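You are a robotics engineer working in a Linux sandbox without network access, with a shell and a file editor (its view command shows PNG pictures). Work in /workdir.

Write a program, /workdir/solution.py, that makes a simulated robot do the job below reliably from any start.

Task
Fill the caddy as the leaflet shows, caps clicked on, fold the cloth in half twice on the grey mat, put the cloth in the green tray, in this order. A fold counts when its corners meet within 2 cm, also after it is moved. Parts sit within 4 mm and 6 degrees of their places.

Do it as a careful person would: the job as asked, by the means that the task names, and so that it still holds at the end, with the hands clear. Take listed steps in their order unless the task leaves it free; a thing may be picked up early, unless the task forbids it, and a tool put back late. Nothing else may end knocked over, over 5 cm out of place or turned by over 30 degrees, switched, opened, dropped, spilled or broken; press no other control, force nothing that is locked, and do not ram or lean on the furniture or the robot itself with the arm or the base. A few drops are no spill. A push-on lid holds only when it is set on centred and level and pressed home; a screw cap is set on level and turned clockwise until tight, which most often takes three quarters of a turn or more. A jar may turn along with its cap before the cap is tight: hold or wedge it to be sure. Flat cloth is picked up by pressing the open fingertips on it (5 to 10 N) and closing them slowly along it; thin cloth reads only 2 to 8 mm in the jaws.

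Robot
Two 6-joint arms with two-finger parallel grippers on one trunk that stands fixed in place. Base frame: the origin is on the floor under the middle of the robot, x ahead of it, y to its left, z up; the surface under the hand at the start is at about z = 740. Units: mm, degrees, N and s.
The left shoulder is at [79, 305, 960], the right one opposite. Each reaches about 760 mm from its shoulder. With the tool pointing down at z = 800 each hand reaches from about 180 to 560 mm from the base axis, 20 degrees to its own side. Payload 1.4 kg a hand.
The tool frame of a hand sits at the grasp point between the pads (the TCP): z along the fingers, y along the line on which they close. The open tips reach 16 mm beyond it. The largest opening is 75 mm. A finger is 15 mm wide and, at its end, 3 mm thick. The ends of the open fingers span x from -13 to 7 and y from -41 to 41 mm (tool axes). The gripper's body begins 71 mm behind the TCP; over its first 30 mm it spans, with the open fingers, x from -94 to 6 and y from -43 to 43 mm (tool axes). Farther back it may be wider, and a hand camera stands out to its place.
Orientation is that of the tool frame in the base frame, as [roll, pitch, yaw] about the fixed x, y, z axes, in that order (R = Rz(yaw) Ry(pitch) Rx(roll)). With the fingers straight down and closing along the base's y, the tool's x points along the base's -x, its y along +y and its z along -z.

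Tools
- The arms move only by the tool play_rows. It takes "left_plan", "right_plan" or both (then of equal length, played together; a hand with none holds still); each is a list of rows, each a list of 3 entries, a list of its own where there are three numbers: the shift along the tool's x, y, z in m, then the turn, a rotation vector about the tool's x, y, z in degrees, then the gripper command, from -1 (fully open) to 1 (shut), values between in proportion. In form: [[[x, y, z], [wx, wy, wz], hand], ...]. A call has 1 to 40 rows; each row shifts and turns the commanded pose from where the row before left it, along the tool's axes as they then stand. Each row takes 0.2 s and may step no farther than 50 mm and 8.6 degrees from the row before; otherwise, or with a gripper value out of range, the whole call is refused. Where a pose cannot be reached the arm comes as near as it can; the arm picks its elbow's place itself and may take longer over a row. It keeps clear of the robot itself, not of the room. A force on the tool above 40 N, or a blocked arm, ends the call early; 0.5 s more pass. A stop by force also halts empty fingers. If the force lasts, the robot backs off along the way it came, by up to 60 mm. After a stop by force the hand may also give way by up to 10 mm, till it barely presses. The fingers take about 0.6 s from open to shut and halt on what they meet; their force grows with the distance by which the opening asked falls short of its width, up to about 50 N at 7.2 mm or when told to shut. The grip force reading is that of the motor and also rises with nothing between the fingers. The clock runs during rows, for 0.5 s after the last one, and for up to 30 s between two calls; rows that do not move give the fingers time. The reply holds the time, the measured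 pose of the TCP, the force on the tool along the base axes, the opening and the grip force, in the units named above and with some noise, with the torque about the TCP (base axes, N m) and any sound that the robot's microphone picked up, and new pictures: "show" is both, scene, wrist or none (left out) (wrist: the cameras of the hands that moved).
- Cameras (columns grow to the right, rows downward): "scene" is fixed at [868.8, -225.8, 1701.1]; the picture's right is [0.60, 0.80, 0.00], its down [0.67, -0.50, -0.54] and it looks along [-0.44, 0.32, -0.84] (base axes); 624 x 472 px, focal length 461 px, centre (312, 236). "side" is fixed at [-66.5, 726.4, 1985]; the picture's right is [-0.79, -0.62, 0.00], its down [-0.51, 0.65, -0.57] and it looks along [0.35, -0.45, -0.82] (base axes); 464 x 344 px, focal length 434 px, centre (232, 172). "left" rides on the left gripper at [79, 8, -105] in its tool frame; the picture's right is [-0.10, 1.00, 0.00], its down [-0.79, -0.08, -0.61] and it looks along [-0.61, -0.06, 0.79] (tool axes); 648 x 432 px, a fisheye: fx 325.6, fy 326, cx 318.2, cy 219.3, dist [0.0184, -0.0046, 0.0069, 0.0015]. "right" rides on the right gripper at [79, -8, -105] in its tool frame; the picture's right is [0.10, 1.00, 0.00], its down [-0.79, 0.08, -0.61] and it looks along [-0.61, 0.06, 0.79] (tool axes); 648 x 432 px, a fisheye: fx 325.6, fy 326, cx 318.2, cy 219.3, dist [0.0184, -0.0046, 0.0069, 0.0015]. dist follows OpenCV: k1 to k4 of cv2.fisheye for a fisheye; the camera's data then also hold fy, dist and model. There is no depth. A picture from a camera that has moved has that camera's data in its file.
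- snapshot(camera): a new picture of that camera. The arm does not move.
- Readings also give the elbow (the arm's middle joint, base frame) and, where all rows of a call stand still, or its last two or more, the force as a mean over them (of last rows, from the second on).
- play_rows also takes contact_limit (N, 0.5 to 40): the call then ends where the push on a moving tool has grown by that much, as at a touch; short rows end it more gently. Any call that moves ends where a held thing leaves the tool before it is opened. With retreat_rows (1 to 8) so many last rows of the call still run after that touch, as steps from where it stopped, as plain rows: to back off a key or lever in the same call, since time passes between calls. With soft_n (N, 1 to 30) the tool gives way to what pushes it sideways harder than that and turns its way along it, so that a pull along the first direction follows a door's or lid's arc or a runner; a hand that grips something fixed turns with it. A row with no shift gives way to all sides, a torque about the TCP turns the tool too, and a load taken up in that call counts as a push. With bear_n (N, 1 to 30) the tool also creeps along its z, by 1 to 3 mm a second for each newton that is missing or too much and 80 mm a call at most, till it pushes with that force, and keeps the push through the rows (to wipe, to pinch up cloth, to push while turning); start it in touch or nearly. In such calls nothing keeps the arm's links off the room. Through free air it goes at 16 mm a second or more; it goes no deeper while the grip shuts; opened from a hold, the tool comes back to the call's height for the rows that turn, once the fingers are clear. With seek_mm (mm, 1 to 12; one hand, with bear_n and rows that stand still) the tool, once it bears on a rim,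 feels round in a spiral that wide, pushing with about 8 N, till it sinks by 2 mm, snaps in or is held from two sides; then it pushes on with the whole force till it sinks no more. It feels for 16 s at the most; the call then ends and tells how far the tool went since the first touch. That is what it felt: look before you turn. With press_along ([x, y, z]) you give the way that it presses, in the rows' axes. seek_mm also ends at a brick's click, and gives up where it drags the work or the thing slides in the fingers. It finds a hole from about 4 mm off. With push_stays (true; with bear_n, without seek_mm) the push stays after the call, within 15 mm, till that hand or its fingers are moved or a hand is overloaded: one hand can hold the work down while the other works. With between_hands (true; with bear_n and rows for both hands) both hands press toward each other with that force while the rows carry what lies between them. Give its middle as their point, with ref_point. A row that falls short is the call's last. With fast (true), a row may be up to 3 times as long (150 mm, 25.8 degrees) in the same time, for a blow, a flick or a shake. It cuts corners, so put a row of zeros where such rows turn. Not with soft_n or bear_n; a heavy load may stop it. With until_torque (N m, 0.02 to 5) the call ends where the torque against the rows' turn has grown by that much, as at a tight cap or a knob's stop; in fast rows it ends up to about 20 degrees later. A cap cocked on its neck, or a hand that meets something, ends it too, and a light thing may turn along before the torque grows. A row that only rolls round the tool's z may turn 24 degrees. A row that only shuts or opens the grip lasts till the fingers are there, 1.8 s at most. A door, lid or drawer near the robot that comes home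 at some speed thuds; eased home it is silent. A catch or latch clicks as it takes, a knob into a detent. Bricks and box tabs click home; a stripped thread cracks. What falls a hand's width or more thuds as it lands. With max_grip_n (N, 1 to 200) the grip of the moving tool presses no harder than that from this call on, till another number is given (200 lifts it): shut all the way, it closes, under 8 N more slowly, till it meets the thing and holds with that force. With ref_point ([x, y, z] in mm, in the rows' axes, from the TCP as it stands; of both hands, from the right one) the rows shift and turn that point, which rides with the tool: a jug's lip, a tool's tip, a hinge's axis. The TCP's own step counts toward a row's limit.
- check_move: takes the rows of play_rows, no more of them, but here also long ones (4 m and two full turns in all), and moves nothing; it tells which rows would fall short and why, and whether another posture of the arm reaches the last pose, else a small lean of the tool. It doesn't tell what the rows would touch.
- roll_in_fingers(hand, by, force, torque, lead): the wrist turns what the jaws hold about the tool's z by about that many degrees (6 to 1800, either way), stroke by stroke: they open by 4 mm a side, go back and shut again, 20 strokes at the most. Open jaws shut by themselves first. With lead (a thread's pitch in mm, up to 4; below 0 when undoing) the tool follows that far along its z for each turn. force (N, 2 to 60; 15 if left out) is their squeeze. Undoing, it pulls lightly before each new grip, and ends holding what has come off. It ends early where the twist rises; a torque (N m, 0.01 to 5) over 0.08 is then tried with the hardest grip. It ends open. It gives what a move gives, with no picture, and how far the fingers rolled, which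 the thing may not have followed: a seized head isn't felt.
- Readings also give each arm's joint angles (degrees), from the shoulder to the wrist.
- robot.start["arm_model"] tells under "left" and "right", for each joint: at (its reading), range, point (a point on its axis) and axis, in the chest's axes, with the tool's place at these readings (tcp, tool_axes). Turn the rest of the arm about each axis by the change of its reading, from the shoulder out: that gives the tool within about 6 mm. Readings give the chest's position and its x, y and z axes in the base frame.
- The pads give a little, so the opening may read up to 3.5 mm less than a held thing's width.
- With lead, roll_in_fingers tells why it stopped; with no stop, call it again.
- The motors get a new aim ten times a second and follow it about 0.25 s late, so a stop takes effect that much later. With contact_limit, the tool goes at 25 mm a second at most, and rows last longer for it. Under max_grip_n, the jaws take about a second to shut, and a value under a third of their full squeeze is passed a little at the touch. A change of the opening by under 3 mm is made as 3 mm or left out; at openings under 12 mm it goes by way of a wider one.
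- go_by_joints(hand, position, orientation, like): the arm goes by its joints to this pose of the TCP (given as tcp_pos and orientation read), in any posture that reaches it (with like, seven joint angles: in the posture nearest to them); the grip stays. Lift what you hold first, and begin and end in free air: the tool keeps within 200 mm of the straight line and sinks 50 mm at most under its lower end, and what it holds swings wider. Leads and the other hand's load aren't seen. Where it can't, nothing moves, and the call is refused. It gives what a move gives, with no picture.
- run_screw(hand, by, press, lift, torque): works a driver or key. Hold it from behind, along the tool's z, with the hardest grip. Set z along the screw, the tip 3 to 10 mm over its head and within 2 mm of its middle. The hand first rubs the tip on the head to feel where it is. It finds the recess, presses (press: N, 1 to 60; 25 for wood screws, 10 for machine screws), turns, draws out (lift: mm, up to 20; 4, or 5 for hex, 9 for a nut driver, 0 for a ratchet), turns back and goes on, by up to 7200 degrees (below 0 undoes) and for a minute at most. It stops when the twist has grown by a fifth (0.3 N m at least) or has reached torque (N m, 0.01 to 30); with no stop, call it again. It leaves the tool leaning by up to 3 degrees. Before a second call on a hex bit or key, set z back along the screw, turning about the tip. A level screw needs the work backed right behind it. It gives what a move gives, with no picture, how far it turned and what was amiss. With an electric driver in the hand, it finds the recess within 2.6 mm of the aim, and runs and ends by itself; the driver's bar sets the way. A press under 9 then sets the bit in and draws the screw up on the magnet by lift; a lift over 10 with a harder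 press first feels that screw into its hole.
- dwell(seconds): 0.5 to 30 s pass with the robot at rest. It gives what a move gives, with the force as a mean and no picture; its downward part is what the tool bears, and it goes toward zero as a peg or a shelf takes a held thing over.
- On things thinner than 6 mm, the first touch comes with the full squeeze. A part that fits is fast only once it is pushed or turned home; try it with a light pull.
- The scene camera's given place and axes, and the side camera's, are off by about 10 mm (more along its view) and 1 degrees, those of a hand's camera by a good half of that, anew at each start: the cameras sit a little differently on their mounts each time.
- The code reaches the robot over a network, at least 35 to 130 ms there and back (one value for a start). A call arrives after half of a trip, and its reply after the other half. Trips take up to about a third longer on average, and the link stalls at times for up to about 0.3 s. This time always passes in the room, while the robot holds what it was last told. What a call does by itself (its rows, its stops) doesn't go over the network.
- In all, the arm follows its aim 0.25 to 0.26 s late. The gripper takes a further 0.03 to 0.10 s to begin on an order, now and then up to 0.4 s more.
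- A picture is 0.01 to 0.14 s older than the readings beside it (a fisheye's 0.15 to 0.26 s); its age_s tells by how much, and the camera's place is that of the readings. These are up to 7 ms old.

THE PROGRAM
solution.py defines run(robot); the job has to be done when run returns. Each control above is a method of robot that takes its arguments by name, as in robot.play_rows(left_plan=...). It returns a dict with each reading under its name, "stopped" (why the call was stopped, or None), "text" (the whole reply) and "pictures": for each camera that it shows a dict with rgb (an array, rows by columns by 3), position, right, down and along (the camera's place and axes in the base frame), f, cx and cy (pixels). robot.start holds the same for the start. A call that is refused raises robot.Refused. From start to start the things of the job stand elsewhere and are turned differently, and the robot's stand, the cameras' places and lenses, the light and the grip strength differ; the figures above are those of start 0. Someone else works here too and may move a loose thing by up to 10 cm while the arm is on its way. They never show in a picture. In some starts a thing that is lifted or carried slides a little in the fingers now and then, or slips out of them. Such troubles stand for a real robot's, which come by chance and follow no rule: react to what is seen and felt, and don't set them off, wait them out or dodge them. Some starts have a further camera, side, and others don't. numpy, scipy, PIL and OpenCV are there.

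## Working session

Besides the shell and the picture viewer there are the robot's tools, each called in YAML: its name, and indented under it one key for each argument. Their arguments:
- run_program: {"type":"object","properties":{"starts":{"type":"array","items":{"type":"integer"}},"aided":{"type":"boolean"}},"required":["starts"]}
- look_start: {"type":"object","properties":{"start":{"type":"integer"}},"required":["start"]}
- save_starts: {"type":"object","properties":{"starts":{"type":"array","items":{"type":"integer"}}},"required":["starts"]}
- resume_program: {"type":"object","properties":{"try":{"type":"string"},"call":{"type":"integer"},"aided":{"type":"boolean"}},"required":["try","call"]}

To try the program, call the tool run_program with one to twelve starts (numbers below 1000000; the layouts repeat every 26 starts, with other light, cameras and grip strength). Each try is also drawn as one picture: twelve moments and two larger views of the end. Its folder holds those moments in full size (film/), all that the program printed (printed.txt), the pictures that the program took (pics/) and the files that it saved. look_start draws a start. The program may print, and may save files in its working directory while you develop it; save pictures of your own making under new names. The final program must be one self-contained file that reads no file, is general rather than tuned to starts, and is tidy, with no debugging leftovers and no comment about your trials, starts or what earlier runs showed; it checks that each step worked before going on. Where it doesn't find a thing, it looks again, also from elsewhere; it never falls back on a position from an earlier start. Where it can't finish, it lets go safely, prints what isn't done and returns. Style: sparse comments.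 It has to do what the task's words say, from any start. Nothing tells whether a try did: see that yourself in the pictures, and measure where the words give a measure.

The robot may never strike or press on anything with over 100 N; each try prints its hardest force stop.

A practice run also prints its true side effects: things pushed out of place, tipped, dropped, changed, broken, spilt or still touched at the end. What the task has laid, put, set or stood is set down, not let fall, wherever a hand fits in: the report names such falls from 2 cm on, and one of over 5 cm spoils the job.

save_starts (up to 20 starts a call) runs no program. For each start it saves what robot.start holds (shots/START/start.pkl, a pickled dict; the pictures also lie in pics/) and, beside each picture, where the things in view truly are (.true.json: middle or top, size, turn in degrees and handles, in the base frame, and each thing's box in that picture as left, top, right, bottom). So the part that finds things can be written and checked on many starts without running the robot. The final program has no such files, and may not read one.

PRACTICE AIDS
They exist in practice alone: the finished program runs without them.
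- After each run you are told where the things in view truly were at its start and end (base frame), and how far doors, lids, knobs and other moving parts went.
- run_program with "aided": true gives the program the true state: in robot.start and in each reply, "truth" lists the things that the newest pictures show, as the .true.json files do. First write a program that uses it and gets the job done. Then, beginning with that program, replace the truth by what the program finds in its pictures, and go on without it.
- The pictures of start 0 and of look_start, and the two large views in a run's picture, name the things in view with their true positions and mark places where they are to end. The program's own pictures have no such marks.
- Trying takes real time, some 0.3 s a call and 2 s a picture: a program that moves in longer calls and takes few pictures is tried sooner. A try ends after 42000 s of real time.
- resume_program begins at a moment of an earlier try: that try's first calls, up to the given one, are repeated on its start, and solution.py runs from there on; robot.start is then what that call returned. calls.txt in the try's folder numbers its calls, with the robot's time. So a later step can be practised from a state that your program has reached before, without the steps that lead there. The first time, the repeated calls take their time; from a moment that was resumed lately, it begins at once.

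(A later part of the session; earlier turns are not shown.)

```bash
cd /workdir; ./sm.sh 048; grep -av "dip\|press" runs/048_start4/out.txt | head -40 | cut -c1-130
```

```text
== runs/048_start0
   JUMP 78 marker caddy [598. 318. 764.] [572. 345. 763.]
   JUMP 79 marker caddy [572. 345. 763.] [562. 356. 763.]
   JUMP 92 green marker [372. 489. 789.] [547. 418. 826.]
   STUCK the green marker cannot be put in as it is held 132
   JUMP 136 green marker [573. 419. 911.] [499. 501. 771.]
   JUMP 152 green marker [501. 499. 781.] [545. 415. 848.]
green marker 2 226
   JUMP 237 red marker [372. 405. 788.] [514. 414. 813.]
   STUCK a straight move is out of reach 248
   JUMP 257 red marker [562. 380. 926.] [389. 416. 816.]
   JUMP 261 red marker [339. 399. 818.] [381. 360. 811.]
   JUMP 263 red marker [381. 360. 811.] [290. 243. 991.]
   JUMP 265 red marker [290. 243. 991.] [318. 139. 912.]
   JUMP 267 red marker [318. 139. 912.] [266. 352. 945.]
   JUMP 269 red marker [266. 352. 945.] [269. 422. 936.]
   JUMP 271 red marker [269. 422. 936.] [253. 598. 906.]
   JUMP 273 red marker [253. 598. 906.] [325. 653. 902.]
   JUMP 275 red marker [325. 653. 902.] [435. 527. 986.]
   JUMP 277 red marker [435. 527. 986.] [332. 404. 993.]
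   JUMP 279 red marker [332. 404. 993.] [279. 563. 921.]
   JUMP 281 red marker [279. 563. 921.] [ 260.  278. 1018.]
   JUMP 283 red marker [ 260.  278. 1018.] [455. 344. 920.]
   JUMP 285 red marker [455. 344. 920.] [483.  85. 906.]
   JUMP 287 red marker [483.  85. 905.] [280. 173. 905.]
   JUMP 289 red marker [280. 173. 905.] [269. 105. 915.]
   JUMP 291 red marker [269. 105. 915.] [ 270.   76. 1016.]
   JUMP 293 red marker [ 270.   76. 1016.] [ 341. -127.  936.]
   JUMP 295 red marker [ 341. -127.  936.] [465. 169. 935.]
   JUMP 297 red marker [465. 169. 935.] [341. 197. 964.]
   JUMP 299 red marker [341. 197. 964.] [442. 382. 946.]
   JUMP 301 red marker [442. 382. 946.] [250. 343. 927.]
   JUMP 305 red marker [290. 324. 917.] [ 191.  322. 1067.]
   STUCK the red marker was not found 321
red marker 2 327
   JUMP 329 red marker [ 191.  322. 1067.] [388. 397. 809.]
   JUMP 335 red marker [373. 440. 816.] [259. 458. 977.]
   JUMP 339 red marker [334. 436. 939.] [373. 267. 933.]
   JUMP 341 red marker [373. 267. 933.] [312. 304. 921.]
   JUMP 343 red marker [312. 304. 921.] [259. 162. 903.]
   JUMP 349 red marker [288. 158. 921.] [ 384.  244. 1019.]
   JUMP 351 red marker [ 384.  244. 1019.] [304. 444. 933.]
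   JUMP 353 red marker [304. 444. 933.] [301. 304. 936.]
   JUMP 355 red marker [301. 304. 936.] [325. 410. 902.]
   JUMP 357 red marker [325. 411. 902.] [472. 482. 955.]
   JUMP 359 red marker [473. 482. 955.] [276. 605. 895.]
   JUMP 361 red marker [276. 605. 896.] [310. 424. 974.]
   JUMP 363 red marker [310. 424. 974.] [455. 326. 916.]
   JUMP 365 red marker [455. 326. 916.] [397. 180. 958.]
   JUMP 367 red marker [397. 181. 958.] [ 245.  194. 1016.]
   JUMP 369 red marker [ 245.  194. 1016.] [289. 190. 904.]
   JUMP 371 red marker [289. 190. 904.] [ 287.  -22. 1009.]
   JUMP 373 red marker [ 287.  -22. 1009.] [282. -60. 932.]
   JUMP 375 red marker [281. -60. 931.] [520.  28. 980.]
   JUMP 377 red marker [521.  28. 982.] [ 192.  322. 1066.]
   STUCK the red marker was not found 393
snap at:  last:     b.fill(); b.park(b.left); b.park(b.right); checkpoint(b, 'filled')
== runs/048_start2
stand ['eraser'] [ 90.  104.   18.4 103.8 107.8  25.4 103.8 107.8  25.1 103.8 107.8  22.1 103.8 107.8  22.1   inf   inf  22.1   in
BRING caddy 79
stand ['eraser'] [ 90.  104.   18.4 103.8 107.8  25.4 103.8 107.8  25.4 103.8 107.8  22.1 103.8 107.8  22.1   inf   inf   inf   in
   JUMP 107 black marker [375. 398. 789.] [611. 222. 828.]
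   JUMP 109 black marker [611. 222. 828.] [647. 234. 858.]
   JUMP 135 blue marker [375. 485. 789.] [565. 247. 830.]
   JUMP 137 blue marker [565. 247. 830.] [618. 262. 857.]
   JUMP 176 blue marker cap [315. 304. 750.] [331. 244. 750.]
   JUMP 183 red marker [371. 355. 788.] [536. 290. 846.]
   JUMP 226 green marker [373. 442. 789.] [520. 323. 824.]
   JUMP 228 green marker [520. 323. 824.] [557. 316. 857.]
   JUMP 273 black marker cap [411. 279. 785.] [610. 182. 876.]
   JUMP 310 blue marker cap [331. 245. 786.] [588. 223. 892.]
   JUMP 343 red marker cap [351. 228. 840.] [532. 316. 909.]
   STUCK the red cap does not go in 416
   JUMP 420 red marker cap [582. 284. 946.] [299. 258. 778.]
   JUMP 435 red marker cap [354. 268. 800.] [546. 322. 914.]
red cap 2 451
   JUMP 466 green marker cap [289.  61. 787.] [473. 175. 891.]
   JUMP 467 green marker cap [473. 175. 891.] [532. 361. 895.]
   JUMP 517 board eraser [494. 471. 788.] [611. 364. 844.]
   JUMP 519 board eraser [611. 364. 844.] [649. 288. 795.]
   STUCK the eraser does not go in 619
   JUMP 623 board eraser [644. 289. 825.] [495. 461. 781.]
eraser 2 629
   JUMP 639 board eraser [502. 458. 788.] [641. 325. 819.]
   STUCK the eraser does not go in 743
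   JUMP 747 board eraser [641. 288. 824.] [532. 450. 782.]
eraser 3 752
   JUMP 763 board eraser [534. 453. 788.] [613. 358. 853.]
   JUMP 765 board eraser [613. 358. 852.] [650. 291. 795.]
   STUCK the eraser does not go in 879
   JUMP 883 board eraser [648. 287. 825.] [471. 469. 782.]
eraser 4 888
   JUMP 897 board eraser [476. 471. 788.] [649. 323. 807.]
   STUCK the eraser does not go in 984
   JUMP 988 board eraser [651. 290. 830.] [509. 475. 784.]
eraser 5 993
   STUCK no camera can be brought to look there 1004
   JUMP 1011 board eraser [510. 477. 865.] [474. 458. 783.]
eraser 6 1015
   JUMP 1024 board eraser [475. 455. 789.] [611. 356. 848.]
   JUMP 1026 board eraser [611. 356. 848.] [651. 288. 797.]
   STUCK the eraser does not go in 1105
   JUMP 1109 board eraser [653. 287. 833.] [465. 471. 781.]
snap at: 14 11 14 17  last:     b.fill(); b.park(b.left); b.park(b.right); checkpoint(b, 'filled')
== runs/048_start4
   JUMP 89 black marker [372. 448. 788.] [584. 290. 823.]
   STUCK the black marker does not go in 194
   JUMP 202 black marker [647. 290. 901.] [370. 440. 820.]
   JUMP 208 black marker [345. 471. 804.] [388. 475. 968.]
   JUMP 210 black marker [388. 475. 968.] [252. 609. 963.]
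   JUMP 212 black marker [252. 609. 963.] [283. 389. 934.]
   JUMP 214 black marker [283. 389. 934.] [240. 285. 946.]
   JUMP 216 black marker [240. 284. 946.] [264. 175. 914.]
   JUMP 218 black marker [264. 175. 914.] [251. 146. 977.]
   JUMP 220 black marker [251. 146. 977.] [320. 266. 918.]
   JUMP 222 black marker [320. 266. 918.] [255. 398. 952.]
   JUMP 224 black marker [255. 398. 952.] [304. 458. 992.]
   JUMP 226 black marker [304. 458. 992.] [239. 528. 917.]
   JUMP 228 black marker [239. 528. 917.] [347. 648. 899.]
   JUMP 230 black marker [347. 648. 899.] [379. 195. 930.]
   JUMP 234 black marker [468. 193. 940.] [ 494.   12. 1014.]
   JUMP 236 black marker [ 493.   12. 1014.] [367. 215. 914.]
   JUMP 238 black marker [367. 215. 914.] [ 322.  215. 1058.]
   JUMP 240 black marker [ 322.  215. 1058.] [300.   5. 962.]
   JUMP 242 black marker [300.   4. 962.] [285. 117. 969.]
   JUMP 244 black marker [286. 117. 969.] [481. 226. 908.]
   JUMP 246 black marker [481. 226. 908.] [294. 340. 923.]
   JUMP 248 black marker [294. 340. 923.] [257. 436. 943.]
   JUMP 250 black marker [257. 436. 943.] [ 186.  325. 1069.]
   STUCK the black marker was not found 266
black marker 2 272
   JUMP 274 black marker [ 186.  325. 1069.] [368. 466. 818.]
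   JUMP 278 black marker [387. 402. 823.] [323. 426. 818.]
   JUMP 280 black marker [323. 426. 818.] [312. 315. 923.]
   JUMP 282 black marker [312. 315. 923.] [248. 198. 937.]
   JUMP 284 black marker [248. 198. 937.] [275. 486. 954.]
   JUMP 286 black marker [275. 485. 954.] [ 269.  481. 1032.]
   JUMP 288 black marker [ 270.  481. 1032.] [270. 578. 960.]
   JUMP 290 black marker [270. 578. 960.] [266. 472. 998.]
   JUMP 292 black marker [266. 472. 999.] [267. 648. 909.]
   JUMP 294 black marker [267. 648. 909.] [ 410.  429. 1030.]
   JUMP 296 black marker [ 410.  429. 1030.] [289. 388. 902.]
   JUMP 298 black marker [288. 388. 902.] [240. 284. 934.]
   JUMP 300 black marker [241. 284. 934.] [446. 415. 944.]
   JUMP 302 black marker [446. 415. 944.] [326. 170. 924.]
   JUMP 304 black marker [326. 170. 924.] [263. 169. 902.]
   JUMP 306 black marker [262. 170. 902.] [236.  45. 944.]
   JUMP 308 black marker [236.  45. 944.] [281. -73. 997.]
   JUMP 310 black marker [280. -73. 997.] [446.  60. 992.]
   JUMP 312 black marker [446.  60. 992.] [ 343.  252. 1039.]
   JUMP 314 black marker [ 343.  252. 1039.] [326. 192. 929.]
   JUMP 316 black marker [326. 192. 929.] [362. 314. 914.]
   JUMP 318 black marker [362. 314. 914.] [306. 413. 945.]
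   JUMP 320 black marker [306. 413. 945.] [465. 300. 947.]
   JUMP 322 black marker [465. 299. 946.] [ 187.  326. 1070.]
   STUCK the black marker was not found 338
snap at:  last:     b.fill(); b.park(b.left); b.park(b.right); checkpoint(b, 'filled')
== runs/048_start5
   JUMP 91 green marker [321. 340. 791.] [536. 104. 836.]
   STUCK the green marker does not go in 188
   JUMP 196 green marker [571. 103. 904.] [311. 329. 837.]
   JUMP 198 green marker [311. 329. 837.] [337. 380. 816.]
   JUMP 200 green marker [337. 380. 816.] [281. 372. 817.]
   JUMP 202 green marker [281. 372. 817.] [243. 307. 950.]
   JUMP 206 green marker [262. 355. 953.] [ 266.  317. 1010.]
   JUMP 208 green marker [ 266.  316. 1010.] [334. 512. 928.]
   JUMP 210 green marker [334. 512. 928.] [302. 106. 918.]
   JUMP 212 green marker [302. 106. 918.] [256.  40. 939.]
   JUMP 214 green marker [256.  40. 939.] [ 258.   73. 1027.]
   JUMP 216 green marker [ 258.   73. 1027.] [279. 159. 950.]
   JUMP 218 green marker [279. 159. 950.] [348. 368. 964.]
   JUMP 220 green marker [349. 369. 964.] [484.  47. 954.]
   JUMP 222 green marker [484.  47. 954.] [443. 430. 952.]
   JUMP 224 green marker [442. 430. 952.] [305. 295. 932.]
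   JUMP 226 green marker [305. 295. 932.] [269. 437. 930.]
   JUMP 228 green marker [269. 437. 930.] [ 267.  293. 1009.]
   JUMP 230 green marker [ 267.  293. 1010.] [261. 230. 947.]
   JUMP 232 green marker [261. 230. 947.] [241.  72. 919.]
   JUMP 234 green marker [241.  72. 919.] [357. -33. 945.]
   JUMP 236 green marker [358. -33. 945.] [482. -67. 969.]
   JUMP 238 green marker [482. -66. 969.] [ 356. -183.  956.]
   JUMP 240 green marker [ 356. -183.  956.] [428.  45. 958.]
   JUMP 242 green marker [427.  46. 959.] [480. 209. 952.]
   JUMP 244 green marker [480. 210. 953.] [ 182.  322. 1084.]
   JUMP 262 green marker [ 182.  322. 1084.] [323. 179. 834.]
   STUCK the green marker was not found 263
green marker 2 272
   JUMP 273 green marker [324. 178. 953.] [324. 178. 845.]
   JUMP 279 green marker [300. 229. 823.] [280. 298. 993.]
   JUMP 281 green marker [280. 298. 993.] [257. 403. 949.]
   JUMP 283 green marker [257. 403. 949.] [287. 125. 948.]
   JUMP 285 green marker [287. 125. 948.] [ 293.  160. 1021.]
   JUMP 287 green marker [ 293.  160. 1021.] [ 263.   33. 1000.]
   JUMP 291 green marker [318.  51. 972.] [251.  55. 916.]
   JUMP 293 green marker [251.  55. 916.] [ 267.  271. 1029.]
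   JUMP 295 green marker [ 267.  271. 1029.] [295. 239. 956.]
   JUMP 297 green marker [295. 239. 956.] [418. 424. 924.]
   JUMP 299 green marker [418. 424. 924.] [345. 502. 909.]
   JUMP 301 green marker [344. 502. 909.] [312. 334. 937.]
   JUMP 303 green marker [312. 334. 937.] [520. 129. 939.]
   JUMP 307 green marker [505. 116. 941.] [ 261. -124. 1007.]
   JUMP 309 green marker [ 261. -124. 1008.] [ 323. -136.  952.]
   JUMP 311 green marker [ 323. -136.  952.] [ 280.   46. 1011.]
   JUMP 313 green marker [ 280.   46. 1011.] [246. 160. 913.]
   JUMP 315 green marker [246. 160. 913.] [332. 289. 958.]
   JUMP 317 green marker [332. 289. 958.] [ 304.  147. 1005.]
   JUMP 319 green marker [ 304.  147. 1005.] [424.  84. 972.]
   JUMP 321 green marker [423.  84. 971.] [ 184.  323. 1083.]
   STUCK the green marker was not found 337
snap at:  last:     b.fill(); b.park(b.left); b.park(b.right); checkpoint(b, 'filled')
checkpoint 76 cal
    refit caddy 0.82 moved [-0.2  0.6 -0.3] err [ 0.   0.9 -0.2] tilt 0
black marker 0 79
    refit black marker 0.80 moved [-0.4 -0.6  1. ] err [-0.2  0.3  1. ] tilt 90
   take left tilt 6 q5 2 q6 18 cost 12 True
    refit black marker 0.88 moved [ 0.7  0.5 -0.9] err [0.5 0.9 0.2] tilt 90
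   gripped 13.5 of 14.0 miss [ 0.9 -0.2  1.9]
   put cost 4 left tilt 84 q5 57 q6 -12
   JUMP 89 black marker [372. 448. 788.] [584. 290. 823.]
   hold 0.87 [ 2.6  0.5 -4.4] [-0.   2.4  0. ] 13.5
    refit caddy 0.80 moved [ 0.2 -1.3  0.4] err [ 0.2 -0.3  0.3] tilt 0
   hold 0.87 [-0.5 -0.1  0.7] [-0.  -0.3  0.2] 13.5
   miss [-0.5 -2.1 -5.2] skew 0.4
   hold 0.90 [ 0.1  0.  -0.1] [-0.   0.2  0. ] 13.5
   miss [ 2.1 -0.4  1.4] skew 0.9
   hold 0.90 [-0.1 -0.   0. ] [-0.  -0.1  0. ] 13.5
   miss [-0.7 -0.3 -0.2] skew 0.4
   put cost 4 left tilt 86 q5 57 q6 -9
   hold 0.90 [ 0.1  0.  -0.1] [-0.   0.5  0.1] 13.5
   miss [ 1.9 -0.2 -2.9] skew 0.5
   hold 0.87 [ 0.2  0.  -0.2] [ 0.   0.3 -0. ] 13.5
   miss [0.3 1.2 0.2] skew 1.1
   put cost 4 left tilt 87 q5 57 q6 -8
   hold 0.87 [ 0.2 -0.  -0.2] [-0.   0.6  0.1] 13.5
   miss [ 2.1  0.1 -4.7] skew 0.7
   hold 0.87 [-0. -0. -0.] [-0.  0. -0.] 13.5
   miss [0.5 0.1 1.5] skew 1.1
   put cost 4 left tilt 87 q5 57 q6 -7
   hold 0.83 [-0.1 -0.   0.3] [-0.   0.1  0. ] 13.5
   miss [ 0.4 -0.3 -3.7] skew 0.4
   put cost 4 left tilt 88 q5 57 q6 -7
   hold 0.83 [-0.  -0.   0.1] [-0.   0.3  0.1] 13.5
   miss [ 1.8  0.4 -2.5] skew 0.8
   hold 0.90 [-0.2 -0.   0.2] [-0.  -0.3  0. ] 13.5
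   miss [-2.5 -0.3 -1.6] skew 0.5
   hold 0.90 [-0. -0.  0.] [-0.  0.  0.] 13.5
   miss [ 1.3 -0.1  0.9] skew 0.7
   put cost 4 left tilt 87 q5 57 q6 -7
   hold 0.87 [ 0.5 -0.  -0.6] [-0.   0.8 -0.1] 13.5
   miss [-1.   1.3 -6.7] skew 0.5
```

```bash
cd /workdir && python3 - <<'E'
def sub(f,a,b,n=1):
    s=open(f).read(); assert a in s,(f,a); open(f,'w').write(s.replace(a,b,n))
sub('dev/rec.py',"if o and norm(c(t) - c(o)) > 7 and min(norm(c(t) - self.last[s + '_tcp_pos']) for s in ('left', 'right')) > 70:","if o and norm(c(t) - c(o)) > 7 and abs(c(t)[2] - c(o)[2]) < 2 and t['name'] != 'cloth' and c(t)[2] < 812:")
E
sed -i 's/| cut -c1-${2:-130}; echo "snap/| cut -c1-${2:-110} | head -${3:-12}; echo "snap/; s/grep -a checkpoint/grep -a ^checkpoint/' sm.sh
cat > t23.py <<'E'
from t3 import *
for run in sys.argv[1:]:
    s=int(run.split('start')[1]);b=bench(run,'cal',Filler);b.furnish();W=to_world(b.mat,camlib.truth(s));TR={n:{t['name']:t for t in r.get('truth') or []} for n,_,_,r in load(f'runs/{run}/log.pkl')};last=None;k=0
    for n,side,A,T,_ in load(f'runs/{run}/states.pkl'):
        held=A[0][2]
        if not held or 'marker' not in held: last=None;continue
        k=k+1 if held==last else 0;last=held
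        if k>2 or held not in TR[n]: continue
        v=replay(run,b,n);a=b.left;t=TR[n][held];c=v.tool.inv().carry(W.carry(np.array([t['centre']],float)))[0]
        if k==0: print(run,n,held,'station %.0f'%(a.hold.inv()*Pose(PAD)).p[2],'axis',a.hold.R[:,2],list(t.keys()) if n<95 and run[-1]=='0' else '')
        print('    est-true (tool)',(a.hold*Pose(64*UP)).p-c,'tilt %.1f/%s'%(np.degrees(np.arccos((v.tool*a.hold).R[2,2])),t.get('tilt')))
E
python3 t23.py 048_start0 048_start2 048_start4 048_start5
```

```text
048_start0 93 green marker station 105 axis [-0.99  0.   -0.1 ] ['name', 'centre', 'size', 'yaw', 'tilt', 'foot_top_z']
    est-true (tool) [-3.05 -0.09 -1.35] tilt 89.4/89
    est-true (tool) [-0.94  0.17 -1.06] tilt 12.4/11
    est-true (tool) [ 1.01  1.97 -6.08] tilt 11.9/9
048_start0 153 green marker station 60 axis [-0.91  0.   -0.41] 
    est-true (tool) [ 0.22 -0.13 -0.47] tilt 52.2/52
    est-true (tool) [-0.4   0.03 -0.57] tilt 12.4/12
    est-true (tool) [-0.49  0.26 -1.87] tilt 12.0/12
048_start0 238 red marker station 105 axis [-0.99  0.   -0.1 ] 
    est-true (tool) [ 0.34  0.24 -0.49] tilt 70.4/70
    est-true (tool) [ 0.97  1.06 -5.37] tilt 11.8/8
    est-true (tool) [ 2.69  1.54 -9.13] tilt 12.0/3
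048_start2 108 black marker station 105 axis [-1.  0. -0.] 
    est-true (tool) [ 0.34 -0.52 -0.1 ] tilt 119.1/117
    est-true (tool) [-1.05 -0.23 -1.68] tilt 12.2/11
    est-true (tool) [-0.85  0.52 -0.66] tilt 11.5/11
048_start2 136 blue marker station 105 axis [-0.99  0.   -0.1 ] 
    est-true (tool) [ 1.07 -0.18  0.25] tilt 102.1/101
    est-true (tool) [-0.39 -0.46 -1.6 ] tilt 12.0/10
    est-true (tool) [-1.   -0.39 -1.51] tilt 12.0/8
048_start2 184 red marker station 105 axis [-0.99  0.   -0.1 ] 
    est-true (tool) [-1.5  -0.6   0.45] tilt 92.7/93
    est-true (tool) [-0.6   0.79 -4.51] tilt 12.3/9
    est-true (tool) [-0.48  1.6  -1.96] tilt 11.6/9
048_start2 227 green marker station 105 axis [-0.99  0.   -0.1 ] 
    est-true (tool) [-0.75 -1.01  0.69] tilt 108.8/109
    est-true (tool) [-0.45  0.34 -1.78] tilt 12.2/11
    est-true (tool) [-1.5   1.23 -0.88] tilt 13.3/10
048_start4 90 black marker station 105 axis [-0.99  0.   -0.1 ] 
    est-true (tool) [-1.33  0.03  1.23] tilt 89.6/89
    est-true (tool) [ 0.71  0.64 -4.04] tilt 12.3/9
    est-true (tool) [ 0.1   0.73 -4.  ] tilt 12.1/9
048_start5 92 green marker station 105 axis [-0.99  0.   -0.1 ] 
    est-true (tool) [-2.17 -0.02 -0.17] tilt 104.2/103
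    est-true (tool) [-0.5   0.56 -3.27] tilt 12.5/11
    est-true (tool) [ 0.62  0.48 -4.79] tilt 13.8/11
```

```bash
cd /workdir && cat > t24.py <<'E'
from t3 import *
ims=[]
for run,n in (('048_start0',238),('048_start4',90),('048_start2',108),('048_start0',153)):
    b=bench(run,'cal',Filler);b.furnish();v=replay(run,b,n);a=b.left
    ims.append(draw(v,MARKER,v.tool*a.hold,s=3)[:900,760:1160])
cv2.imwrite('tmp/a.png',np.hstack(ims))
E
python3 t24.py
```

```text
(no output)
```

View /workdir/tmp/a.png

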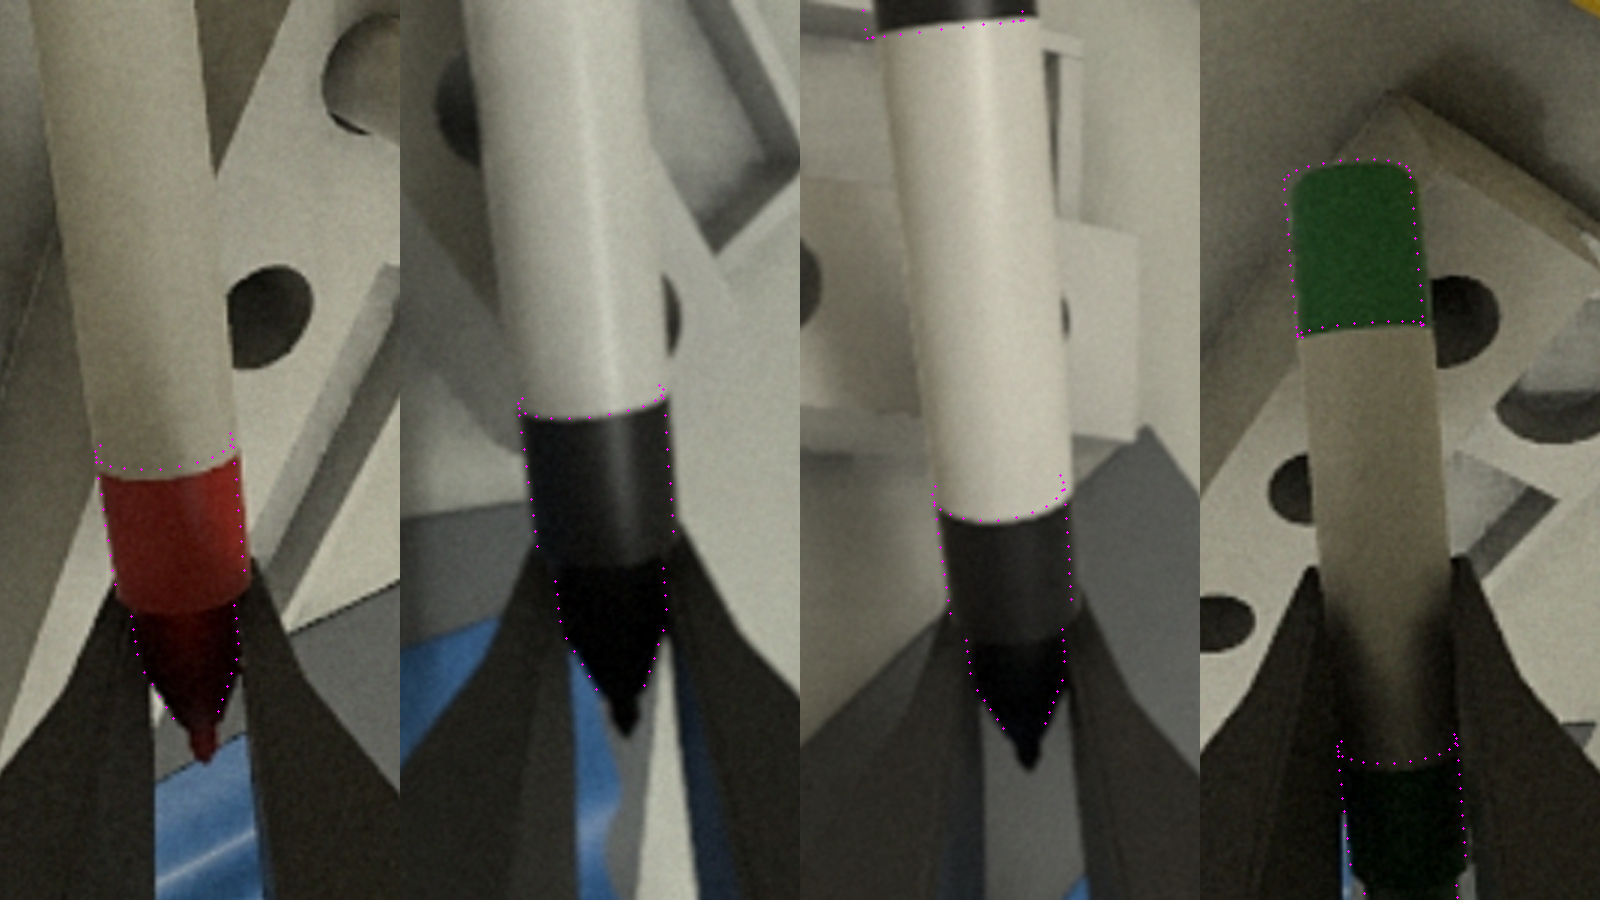

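```bash
cd /workdir && python3 - <<'E'
def sub(f,a,b,n=1):
    s=open(f).read(); assert a in s,(f,a); open(f,'w').write(s.replace(a,b,n))
sub('src/f_things.py','''    x, spread, about = np.zeros(6), np.array(spread, float), pose.p if about is None else about
    moved = lambda x: Pose(about + x[:3], turn(x[3:])) * pose.shifted(-about)''','''    x, spread, about = np.zeros(7), np.r_[spread, BLOOM], pose.p if about is None else about
    moved = lambda x: Pose(about + x[:3], turn(x[3:6])) * pose.shifted(-about)''')
sub('src/f_things.py','''        misses = lambda x: np.concatenate([np.sum((view.pixels((frame * moved(x)).carry(points)) - uv) * normal, 1)
                                           for view''','''        misses = lambda x: np.concatenate([np.sum((view.pixels((frame * moved(x)).carry(points)) - uv) * normal, 1) + x[6]
                                           for view''')
sub('src/f_things.py','for e in np.eye(6)], 1) * weight','for e in np.eye(7)], 1) * weight')
sub('src/f_things.py','RACK_BARS =','BLOOM = .5\nRACK_BARS =')
E
python3 build.py; cat > t25.py <<'E'
from t3 import *
import lib
NM={'eraser':'board eraser','bottle':'board spray bottle'};D=[]
for run in ('048_start0','048_start2','048_start4','048_start5'):
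    s=int(run.split('start')[1]);b=bench(run,'cal',Filler);b.furnish();W=to_world(b.mat,camlib.truth(s));TR={n:{t['name']:t for t in r.get('truth') or []} for n,_,_,r in load(f'runs/{run}/log.pkl')};last=None
    for n,side,A,T,_ in load(f'runs/{run}/states.pkl'):
        held=A[0][2];k=k+1 if held and held==last else 0;last=held
        if not held or k>3: continue
        v=replay(run,b,n);a=b.left;t=TR[n].get(NM.get(held,held.replace(' cap',' marker cap')))
        if k==0: nominal=a.hold
        if t: D.append((held,v,nominal,a.held.shape,b.alike(a.held),v.tool.inv().carry(W.carry(np.array([t['centre']],float)))[0],t['tilt']))
for name,bloom,spread in (('nominal',0,0),('old',1e-3,[3,.7,3,1,6,1]),('bloom',.5,[3,.7,3,1,6,1]),('tight',.5,[2,.7,1,.7,1.5,.7]),('tight2',.8,[2,.7,.7,.5,1,.5])):
    lib.BLOOM=bloom;E={}
    for held,v,h,shape,alike,c,tilt in D:
        sc=1
        if spread: h,sc=fit(shape,h,[v],spread,(12,6,3,2),held=True,about=PAD,alike=alike)
        E.setdefault(held.split()[-1],[]).append([*((h*Pose(MID[id(shape)]*UP)).p-c),np.degrees(np.arccos((v.tool*h).R[2,2]))-tilt,sc])
    for k,e in E.items(): e=np.array(e);print(name.ljust(8),k.ljust(7),len(e),e.mean(0).round(1),e.std(0).round(1),'min score %.2f'%e[:,4].min())
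E
python3 t25.py; grep -a -A32 "^eraser 0" runs/048_start2/out.txt | cut -c1-120
```

```text
nominal  marker  36 [-1.1 -0.1  0.4  0.2  1. ] [1.  0.6 1.7 1.6 0. ] min score 1.00
nominal  cap     20 [ -0.5  -0.2   1.  -23.2   1. ] [ 1.2  0.6  1.  65.2  0. ] min score 1.00
nominal  eraser  23 [-0.1  0.1  0.2  0.2  1. ] [0.8 0.7 0.8 0.7 0. ] min score 1.00
old      marker  36 [ 0.   0.6 -3.   2.3  0.8] [1.  0.6 2.1 2.6 0.1] min score 0.68
old      cap     20 [ -0.    0.2  -0.5 -23.1   0.5] [ 0.8  0.9  1.5 65.9  0.8] min score -1.00
old      eraser  23 [ 0.1  0.2 -1.   0.7  0.8] [1.4 0.8 0.8 1.2 0.1] min score 0.53
bloom    marker  36 [-0.2  0.5 -2.7  2.1  0.8] [0.9 0.6 1.7 2.5 0.1] min score 0.61
bloom    cap     20 [ -0.3   0.3   0.  -23.8   0.5] [ 1.1  0.6  0.7 65.6  0.8] min score -1.00
bloom    eraser  23 [ 0.   0.2 -0.9  0.6  0.8] [1.3 0.8 0.8 1.2 0.1] min score 0.57
tight    marker  36 [-1.1  0.5 -1.1  1.   0.8] [0.9 0.6 1.2 1.3 0.1] min score 0.50
tight    cap     20 [ -0.6   0.3   0.6 -23.3   0.6] [ 1.1  0.6  0.7 65.2  0.7] min score -1.00
tight    eraser  23 [-0.4  0.3 -0.4  0.5  0.8] [1.  0.8 0.6 1.1 0.1] min score 0.51
tight2   marker  36 [-1.3  0.4 -0.7  0.7  0.8] [1.  0.6 1.4 1.4 0.1] min score 0.55
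tight2   cap     20 [ -0.8   0.3   0.8 -23.3   0.6] [ 1.2  0.6  0.9 65.2  0.7] min score -1.00
tight2   eraser  23 [-0.9  0.5 -0.   0.4  0.8] [0.7 0.9 0.7 0.8 0.1] min score 0.39
eraser 0 491
    refit eraser 0.93 moved [ 0.2 -0.6  0.3] err [0.1 0.7 0.9] tilt 0
   take left tilt 6 q5 -4 q6 86 cost 27 False
    refit eraser 0.87 moved [ 0.4  0.2 -0.1] err [0.4 0.9 0.8] tilt 0
   gripped 44.8 of 44.5 miss [-0.3  0.5  0.4]
   hold 0.77 [-0.8  0.5 -0.1] [-0.7 -0.1 -0.2] 44.8
   put cost 22 left tilt 6 q5 2 q6 -15
   lowered [2.9 0.4 0.1]
eraser 1 508
    refit eraser 0.97 moved [ 1.4 -0.9  1.9] err [-0.5 -0.1  2.4] tilt 0
   take left tilt 48 q5 16 q6 -14 cost 19 True
    refit eraser 0.95 moved [ 2.1  0.7 -1.8] err [1.5 0.6 0.6] tilt 0
   gripped 44.5 of 44.5 miss [0.8 1.  0.4]
   put cost 13 left tilt 49 q5 -41 q6 37
   JUMP 517 board eraser [494. 471. 788.] [611. 364. 844.]
   hold 0.94 [-0.2  0.5 -0.8] [0.9 2.1 0.7] 44.5
    refit caddy 0.75 moved [ 0.2 -0.3  0.1] err [-0.1  0.2  0.5] tilt 0
   JUMP 519 board eraser [611. 364. 844.] [649. 288. 795.]
   hold 0.80 [-1.2 -0.1  1. ] [ 0.1 -1.   0.3] 44.5
    refit caddy 0.75 moved [0.2 0.7 0.3] err [0.2 0.9 0.7] tilt 0
   miss [-0.9  3.3 -4.3] skew 1.3
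   hold 0.74 [ 0.4 -0.4 -0.7] [ 0.7  0.1 -0. ] 44.5
    refit caddy 0.82 moved [0.  0.7 0.1] err [0.2 1.6 0.8] tilt 0
   miss [ 1.   0.2 -0.2] skew 1.5
   dip [ 1.6  0.7 21.6]
   dip [ 6.3  2.8 21.2]
   dip [-1.2 -3.1 20.6]
   dip [ 0.7 -1.8 17. ]
   put cost 15 left tilt 50 q5 -40 q6 34
   hold 0.90 [ 0.6 -0.1 -0.9] [-0.4  0.4  0.1] 44.5
    refit caddy 0.76 moved [-0.1 -0.9  0.1] err [0.2 0.7 0.9] tilt 0
   miss [ 2.4 -1.1 -2.1] skew 1.0
   hold 0.90 [ 0.1 -0.3 -0.1] [ 0.7  0.  -0. ] 44.5
```

```bash
cd /workdir && cat > t24.py <<'E'
from t3 import *
ims=[];run='048_start2';b=bench(run,'cal',Filler);b.furnish()
N=[s[0] for s in load(f'runs/{run}/states.pkl') if 517<s[0]<560];print(N)
for n in N[:1]+N[2:4]+N[5:6]:
    v=replay(run,b,n);a=b.left
    ims.append(draw(v,CADDY,b.caddy.pose,draw(v,ERASER,v.tool*a.hold,s=2),2)[:640,250:1100])
cv2.imwrite('tmp/a.png',np.vstack([np.hstack(ims[:2]),np.hstack(ims[2:])]))
E
python3 t24.py; grep -a -A150 "^eraser 1" runs/048_start2/out.txt | grep -a "dip" | cut -c8-30 | paste - - - - | head; grep -a -A120 "^red cap 0" runs/048_start2/out.txt | grep -a "dip" | cut -c8-30 | paste - - - - | head -4;  grep -a -A16 "^red cap 0" runs/048_start2/out.txt | cut -c1-110
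```

```text
[518, 520, 524, 536, 541, 544, 549]
[ 1.6  0.7 21.6]	[ 6.3  2.8 21.2]	[-1.2 -3.1 20.6]	[ 0.7 -1.8 17. ]
[ 1.6  0.1 22.6]	[ 5.9  2.8 22. ]	[-0.5 -2.7 21.6]	[ 1.  -1.4 20.6]
[ 1.   0.6 22.1]	[ 4.6  4.  21.3]	[-4.2 -4.5 19.6]	[ 1.5 -0.6 19.9]
[ 0.8  1.3 21.7]	[ 4.3  2.8 21.3]	[-4.3 -5.  18.3]	[ 1.5 -1.7 19. ]
[ 1.  -0.3 22. ]	[ 1.8  0.1 18.7]	[-3.6 -2.8 17.5]	[ 1.  -0.3 16.4]
[ 0.   0.2 22.5]	[ 4.2  3.3 22.2]	[-3.6 -5.4 20.1]	[-0.2 -1.2 16.6]
[ 0.4  0.5 21.9]	[ 0.2  1.4 19.1]	[-5.5 -2.7 17.7]	[-0.6 -0.5 17.5]
[-0.4 -0.8 21.4]	[ 1.6  0.5 20.8]	[-4.9 -5.5 18.2]	[ 0.2 -2.  19.4]
[ 1.8  0.3 24.7]	[ 6.9  4.9 22.4]	[-2.7 -4.4 21.2]	[ 1.4 -1.7 19.8]
[-0.7 -0.2 22.4]	[ 0.  -0.2 20. ]	[-6.2 -5.1 17.2]	[-0.4 -0.8 18.5]
[ 2.2  1.2 28.6]	[ 5.1  2.6 28.5]	[ 0.6 -2.8 28.9]	[ 4.9  1.2 28.4]
[ 3.8  1.7 28.4]	[ 5.9  2.7 28.6]	[ 1.  -2.4 29.2]	[ 4.4  0.6 28.8]
[ 3.8 -0.5 28.3]	[ 5.7  2.4 28.5]	[ 0.2 -2.2 28.8]	[ 4.2  1.9 28.4]
[ 2.7  0.7 29. ]	[ 5.6  4.  28.5]	[ 0.4 -1.  28.6]	[ 4.   2.9 28.4]
red cap 0 333
    refit red cap 1.00 moved [ 0.6  1.  -0.9] err [ 0.4  0.9 -0.4] tilt 90
   cap end 0.33 ring 0.50 side 0.71
   take left tilt 6 q5 7 q6 87 cost 12 True
    refit red cap 0.90 moved [ 0.6 -2.4 -0.5] err [ 1.  -1.6 -0.9] tilt 90
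   gripped 19.5 of 20.0 miss [-0.5 -1.2  1.4]
   put cost 5 left tilt 84 q5 -57 q6 9
   JUMP 343 red marker cap [351. 228. 840.] [532. 316. 909.]
   hold 0.97 [ 1.8  0.6 -2.8] [-0.1  1.5  0.7] 19.5
    refit red marker 0.84 moved [0.7 1.  0.6] err [0.7 0.7 0.1] tilt 0
   hold 0.85 [ 0.1  0.  -0.1] [-0.   1.6  0.1] 19.5
    refit red marker -1.00 moved [0. 0. 0.] err [0.7 0.7 0.1] tilt 0
   miss [ 0.5 -1.1 -4.6] skew 1.3
   hold 0.76 [ 0. -0. -0.] [-0.   0.3 -0. ] 19.5
    refit red marker -1.00 moved [0. 0. 0.] err [0.7 0.7 0.1] tilt 0
   miss [ 0.4 -0.2  0.7] skew 2.1
   hold 0.76 [-0.2 -0.   0.2] [-0.   0.3  0. ] 19.5
```

View /workdir/tmp/a.png

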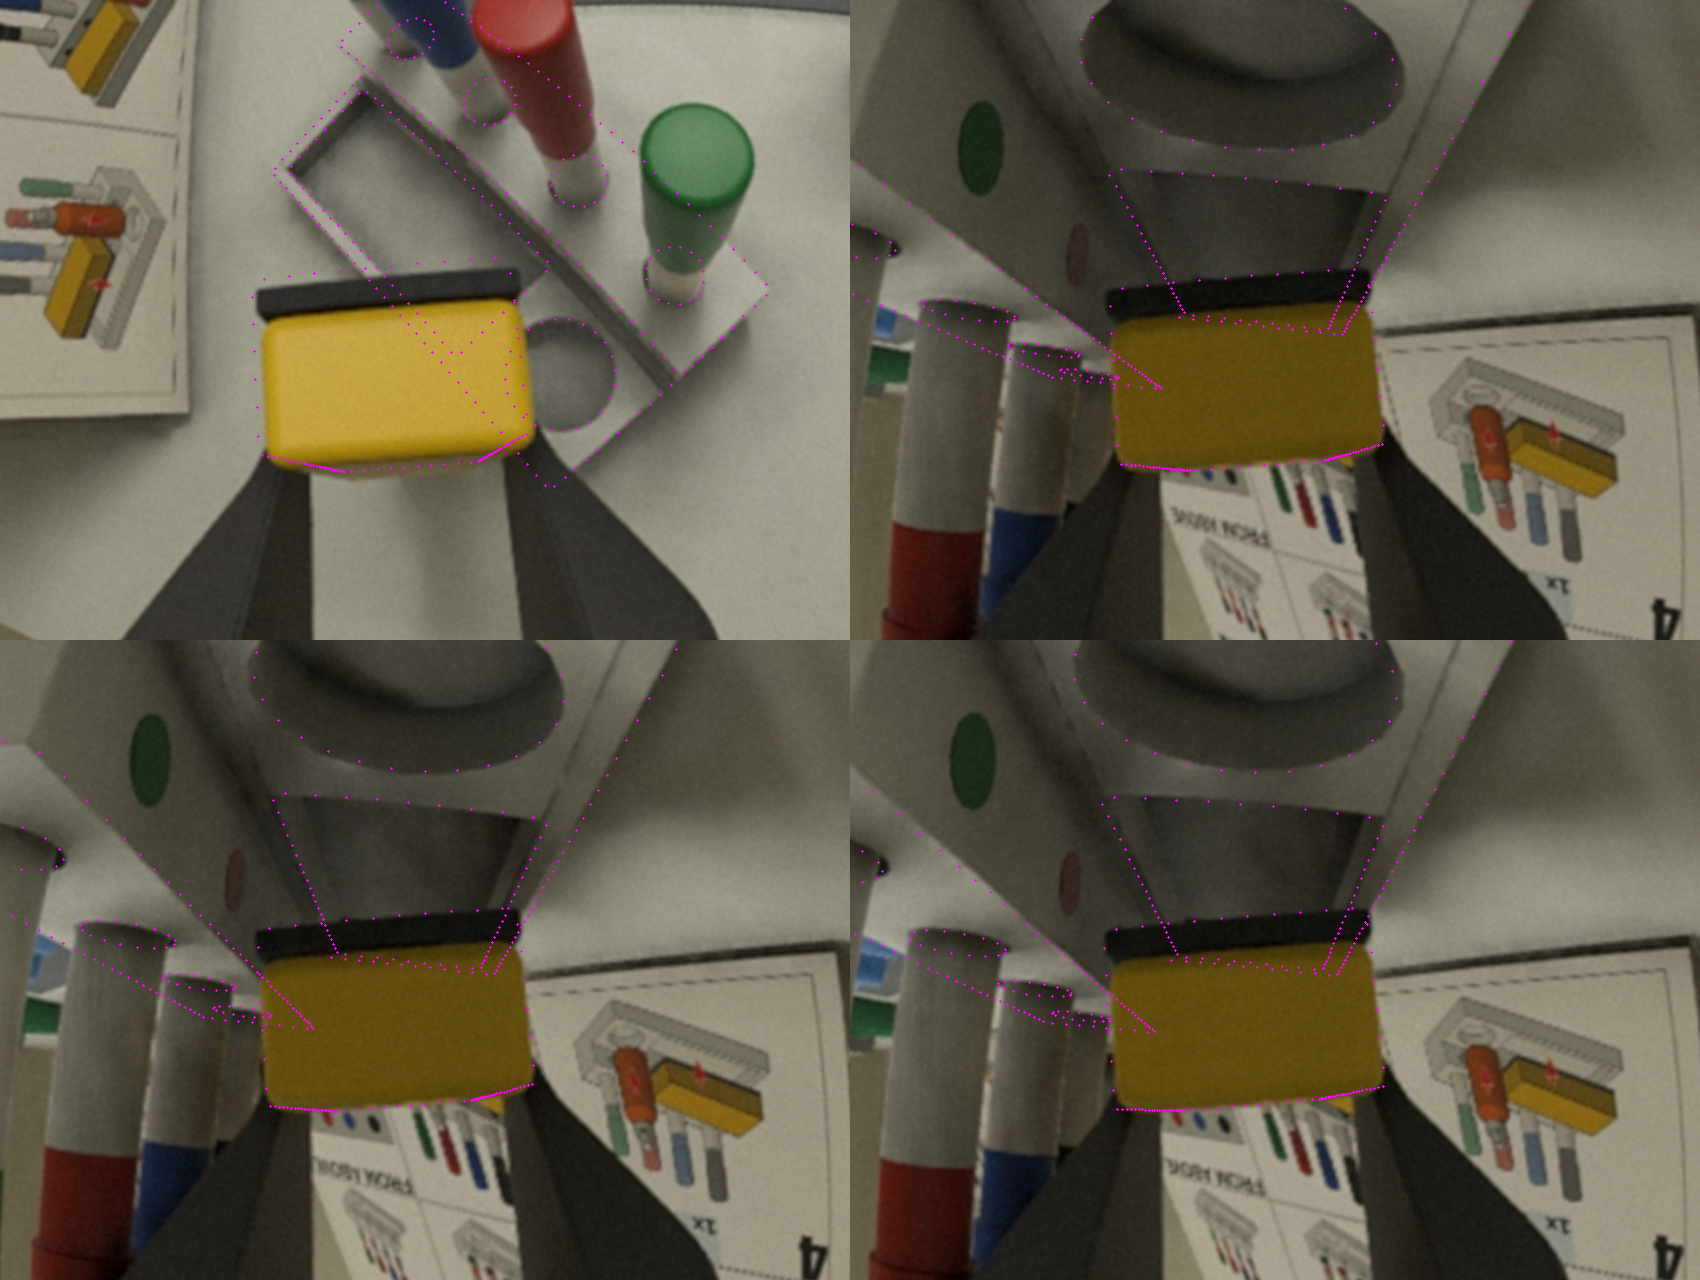

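```bash
cd /workdir && cat > t26.py <<'E'
from t3 import *
import lib
# cap end appearance in all calibration + job views that see an end
ims=[];run='048_start2';b=bench(run,'cal',Filler);b.furnish()
S=load(f'runs/{run}/states.pkl');ends=[int(f.split('c_')[1][:3]) for f in sorted(glob.glob(f'runs/{run}/c_*_end.jpg'))];print(ends)
for s in S:
    n=s[0]
    if not any(0<=n-e<=12 for e in ends): continue
    v=replay(run,b,n);a=b.left
    P=min(([v.tool*a.hold] if a.held else [c.pose for c in b.caps if not c.base]),key=lambda P:norm(v.pixels(P.p)-[318,260]))
    u=v.pixels((P*Pose(20*UP)).p).astype(int);im=cv2.copyMakeBorder(v.rgb[...,::-1],100,100,100,100,0)[u[1]+45:u[1]+155,u[0]+45:u[0]+155]
    im=cv2.resize(im,(220,220));cv2.putText(im,str(n),(3,15),0,.5,(0,255,255));ims.append(im)
ims+=[0*ims[0]]*(-len(ims)%7);cv2.imwrite('tmp/a.png',np.vstack([np.hstack(ims[k:k+7]) for k in range(0,len(ims),7)]))
E
python3 t26.py; grep -a "cap end" runs/048_start2/out.txt
```

```text
[266, 299, 335, 427, 456]
   cap end 0.21 ring 0.26 side 0.18
   cap end 0.48 ring 0.49 side 0.55
   cap end 0.33 ring 0.50 side 0.71
   cap end 0.55 ring 0.52 side 0.61
   cap end 0.04 ring 0.33 side 0.48
```

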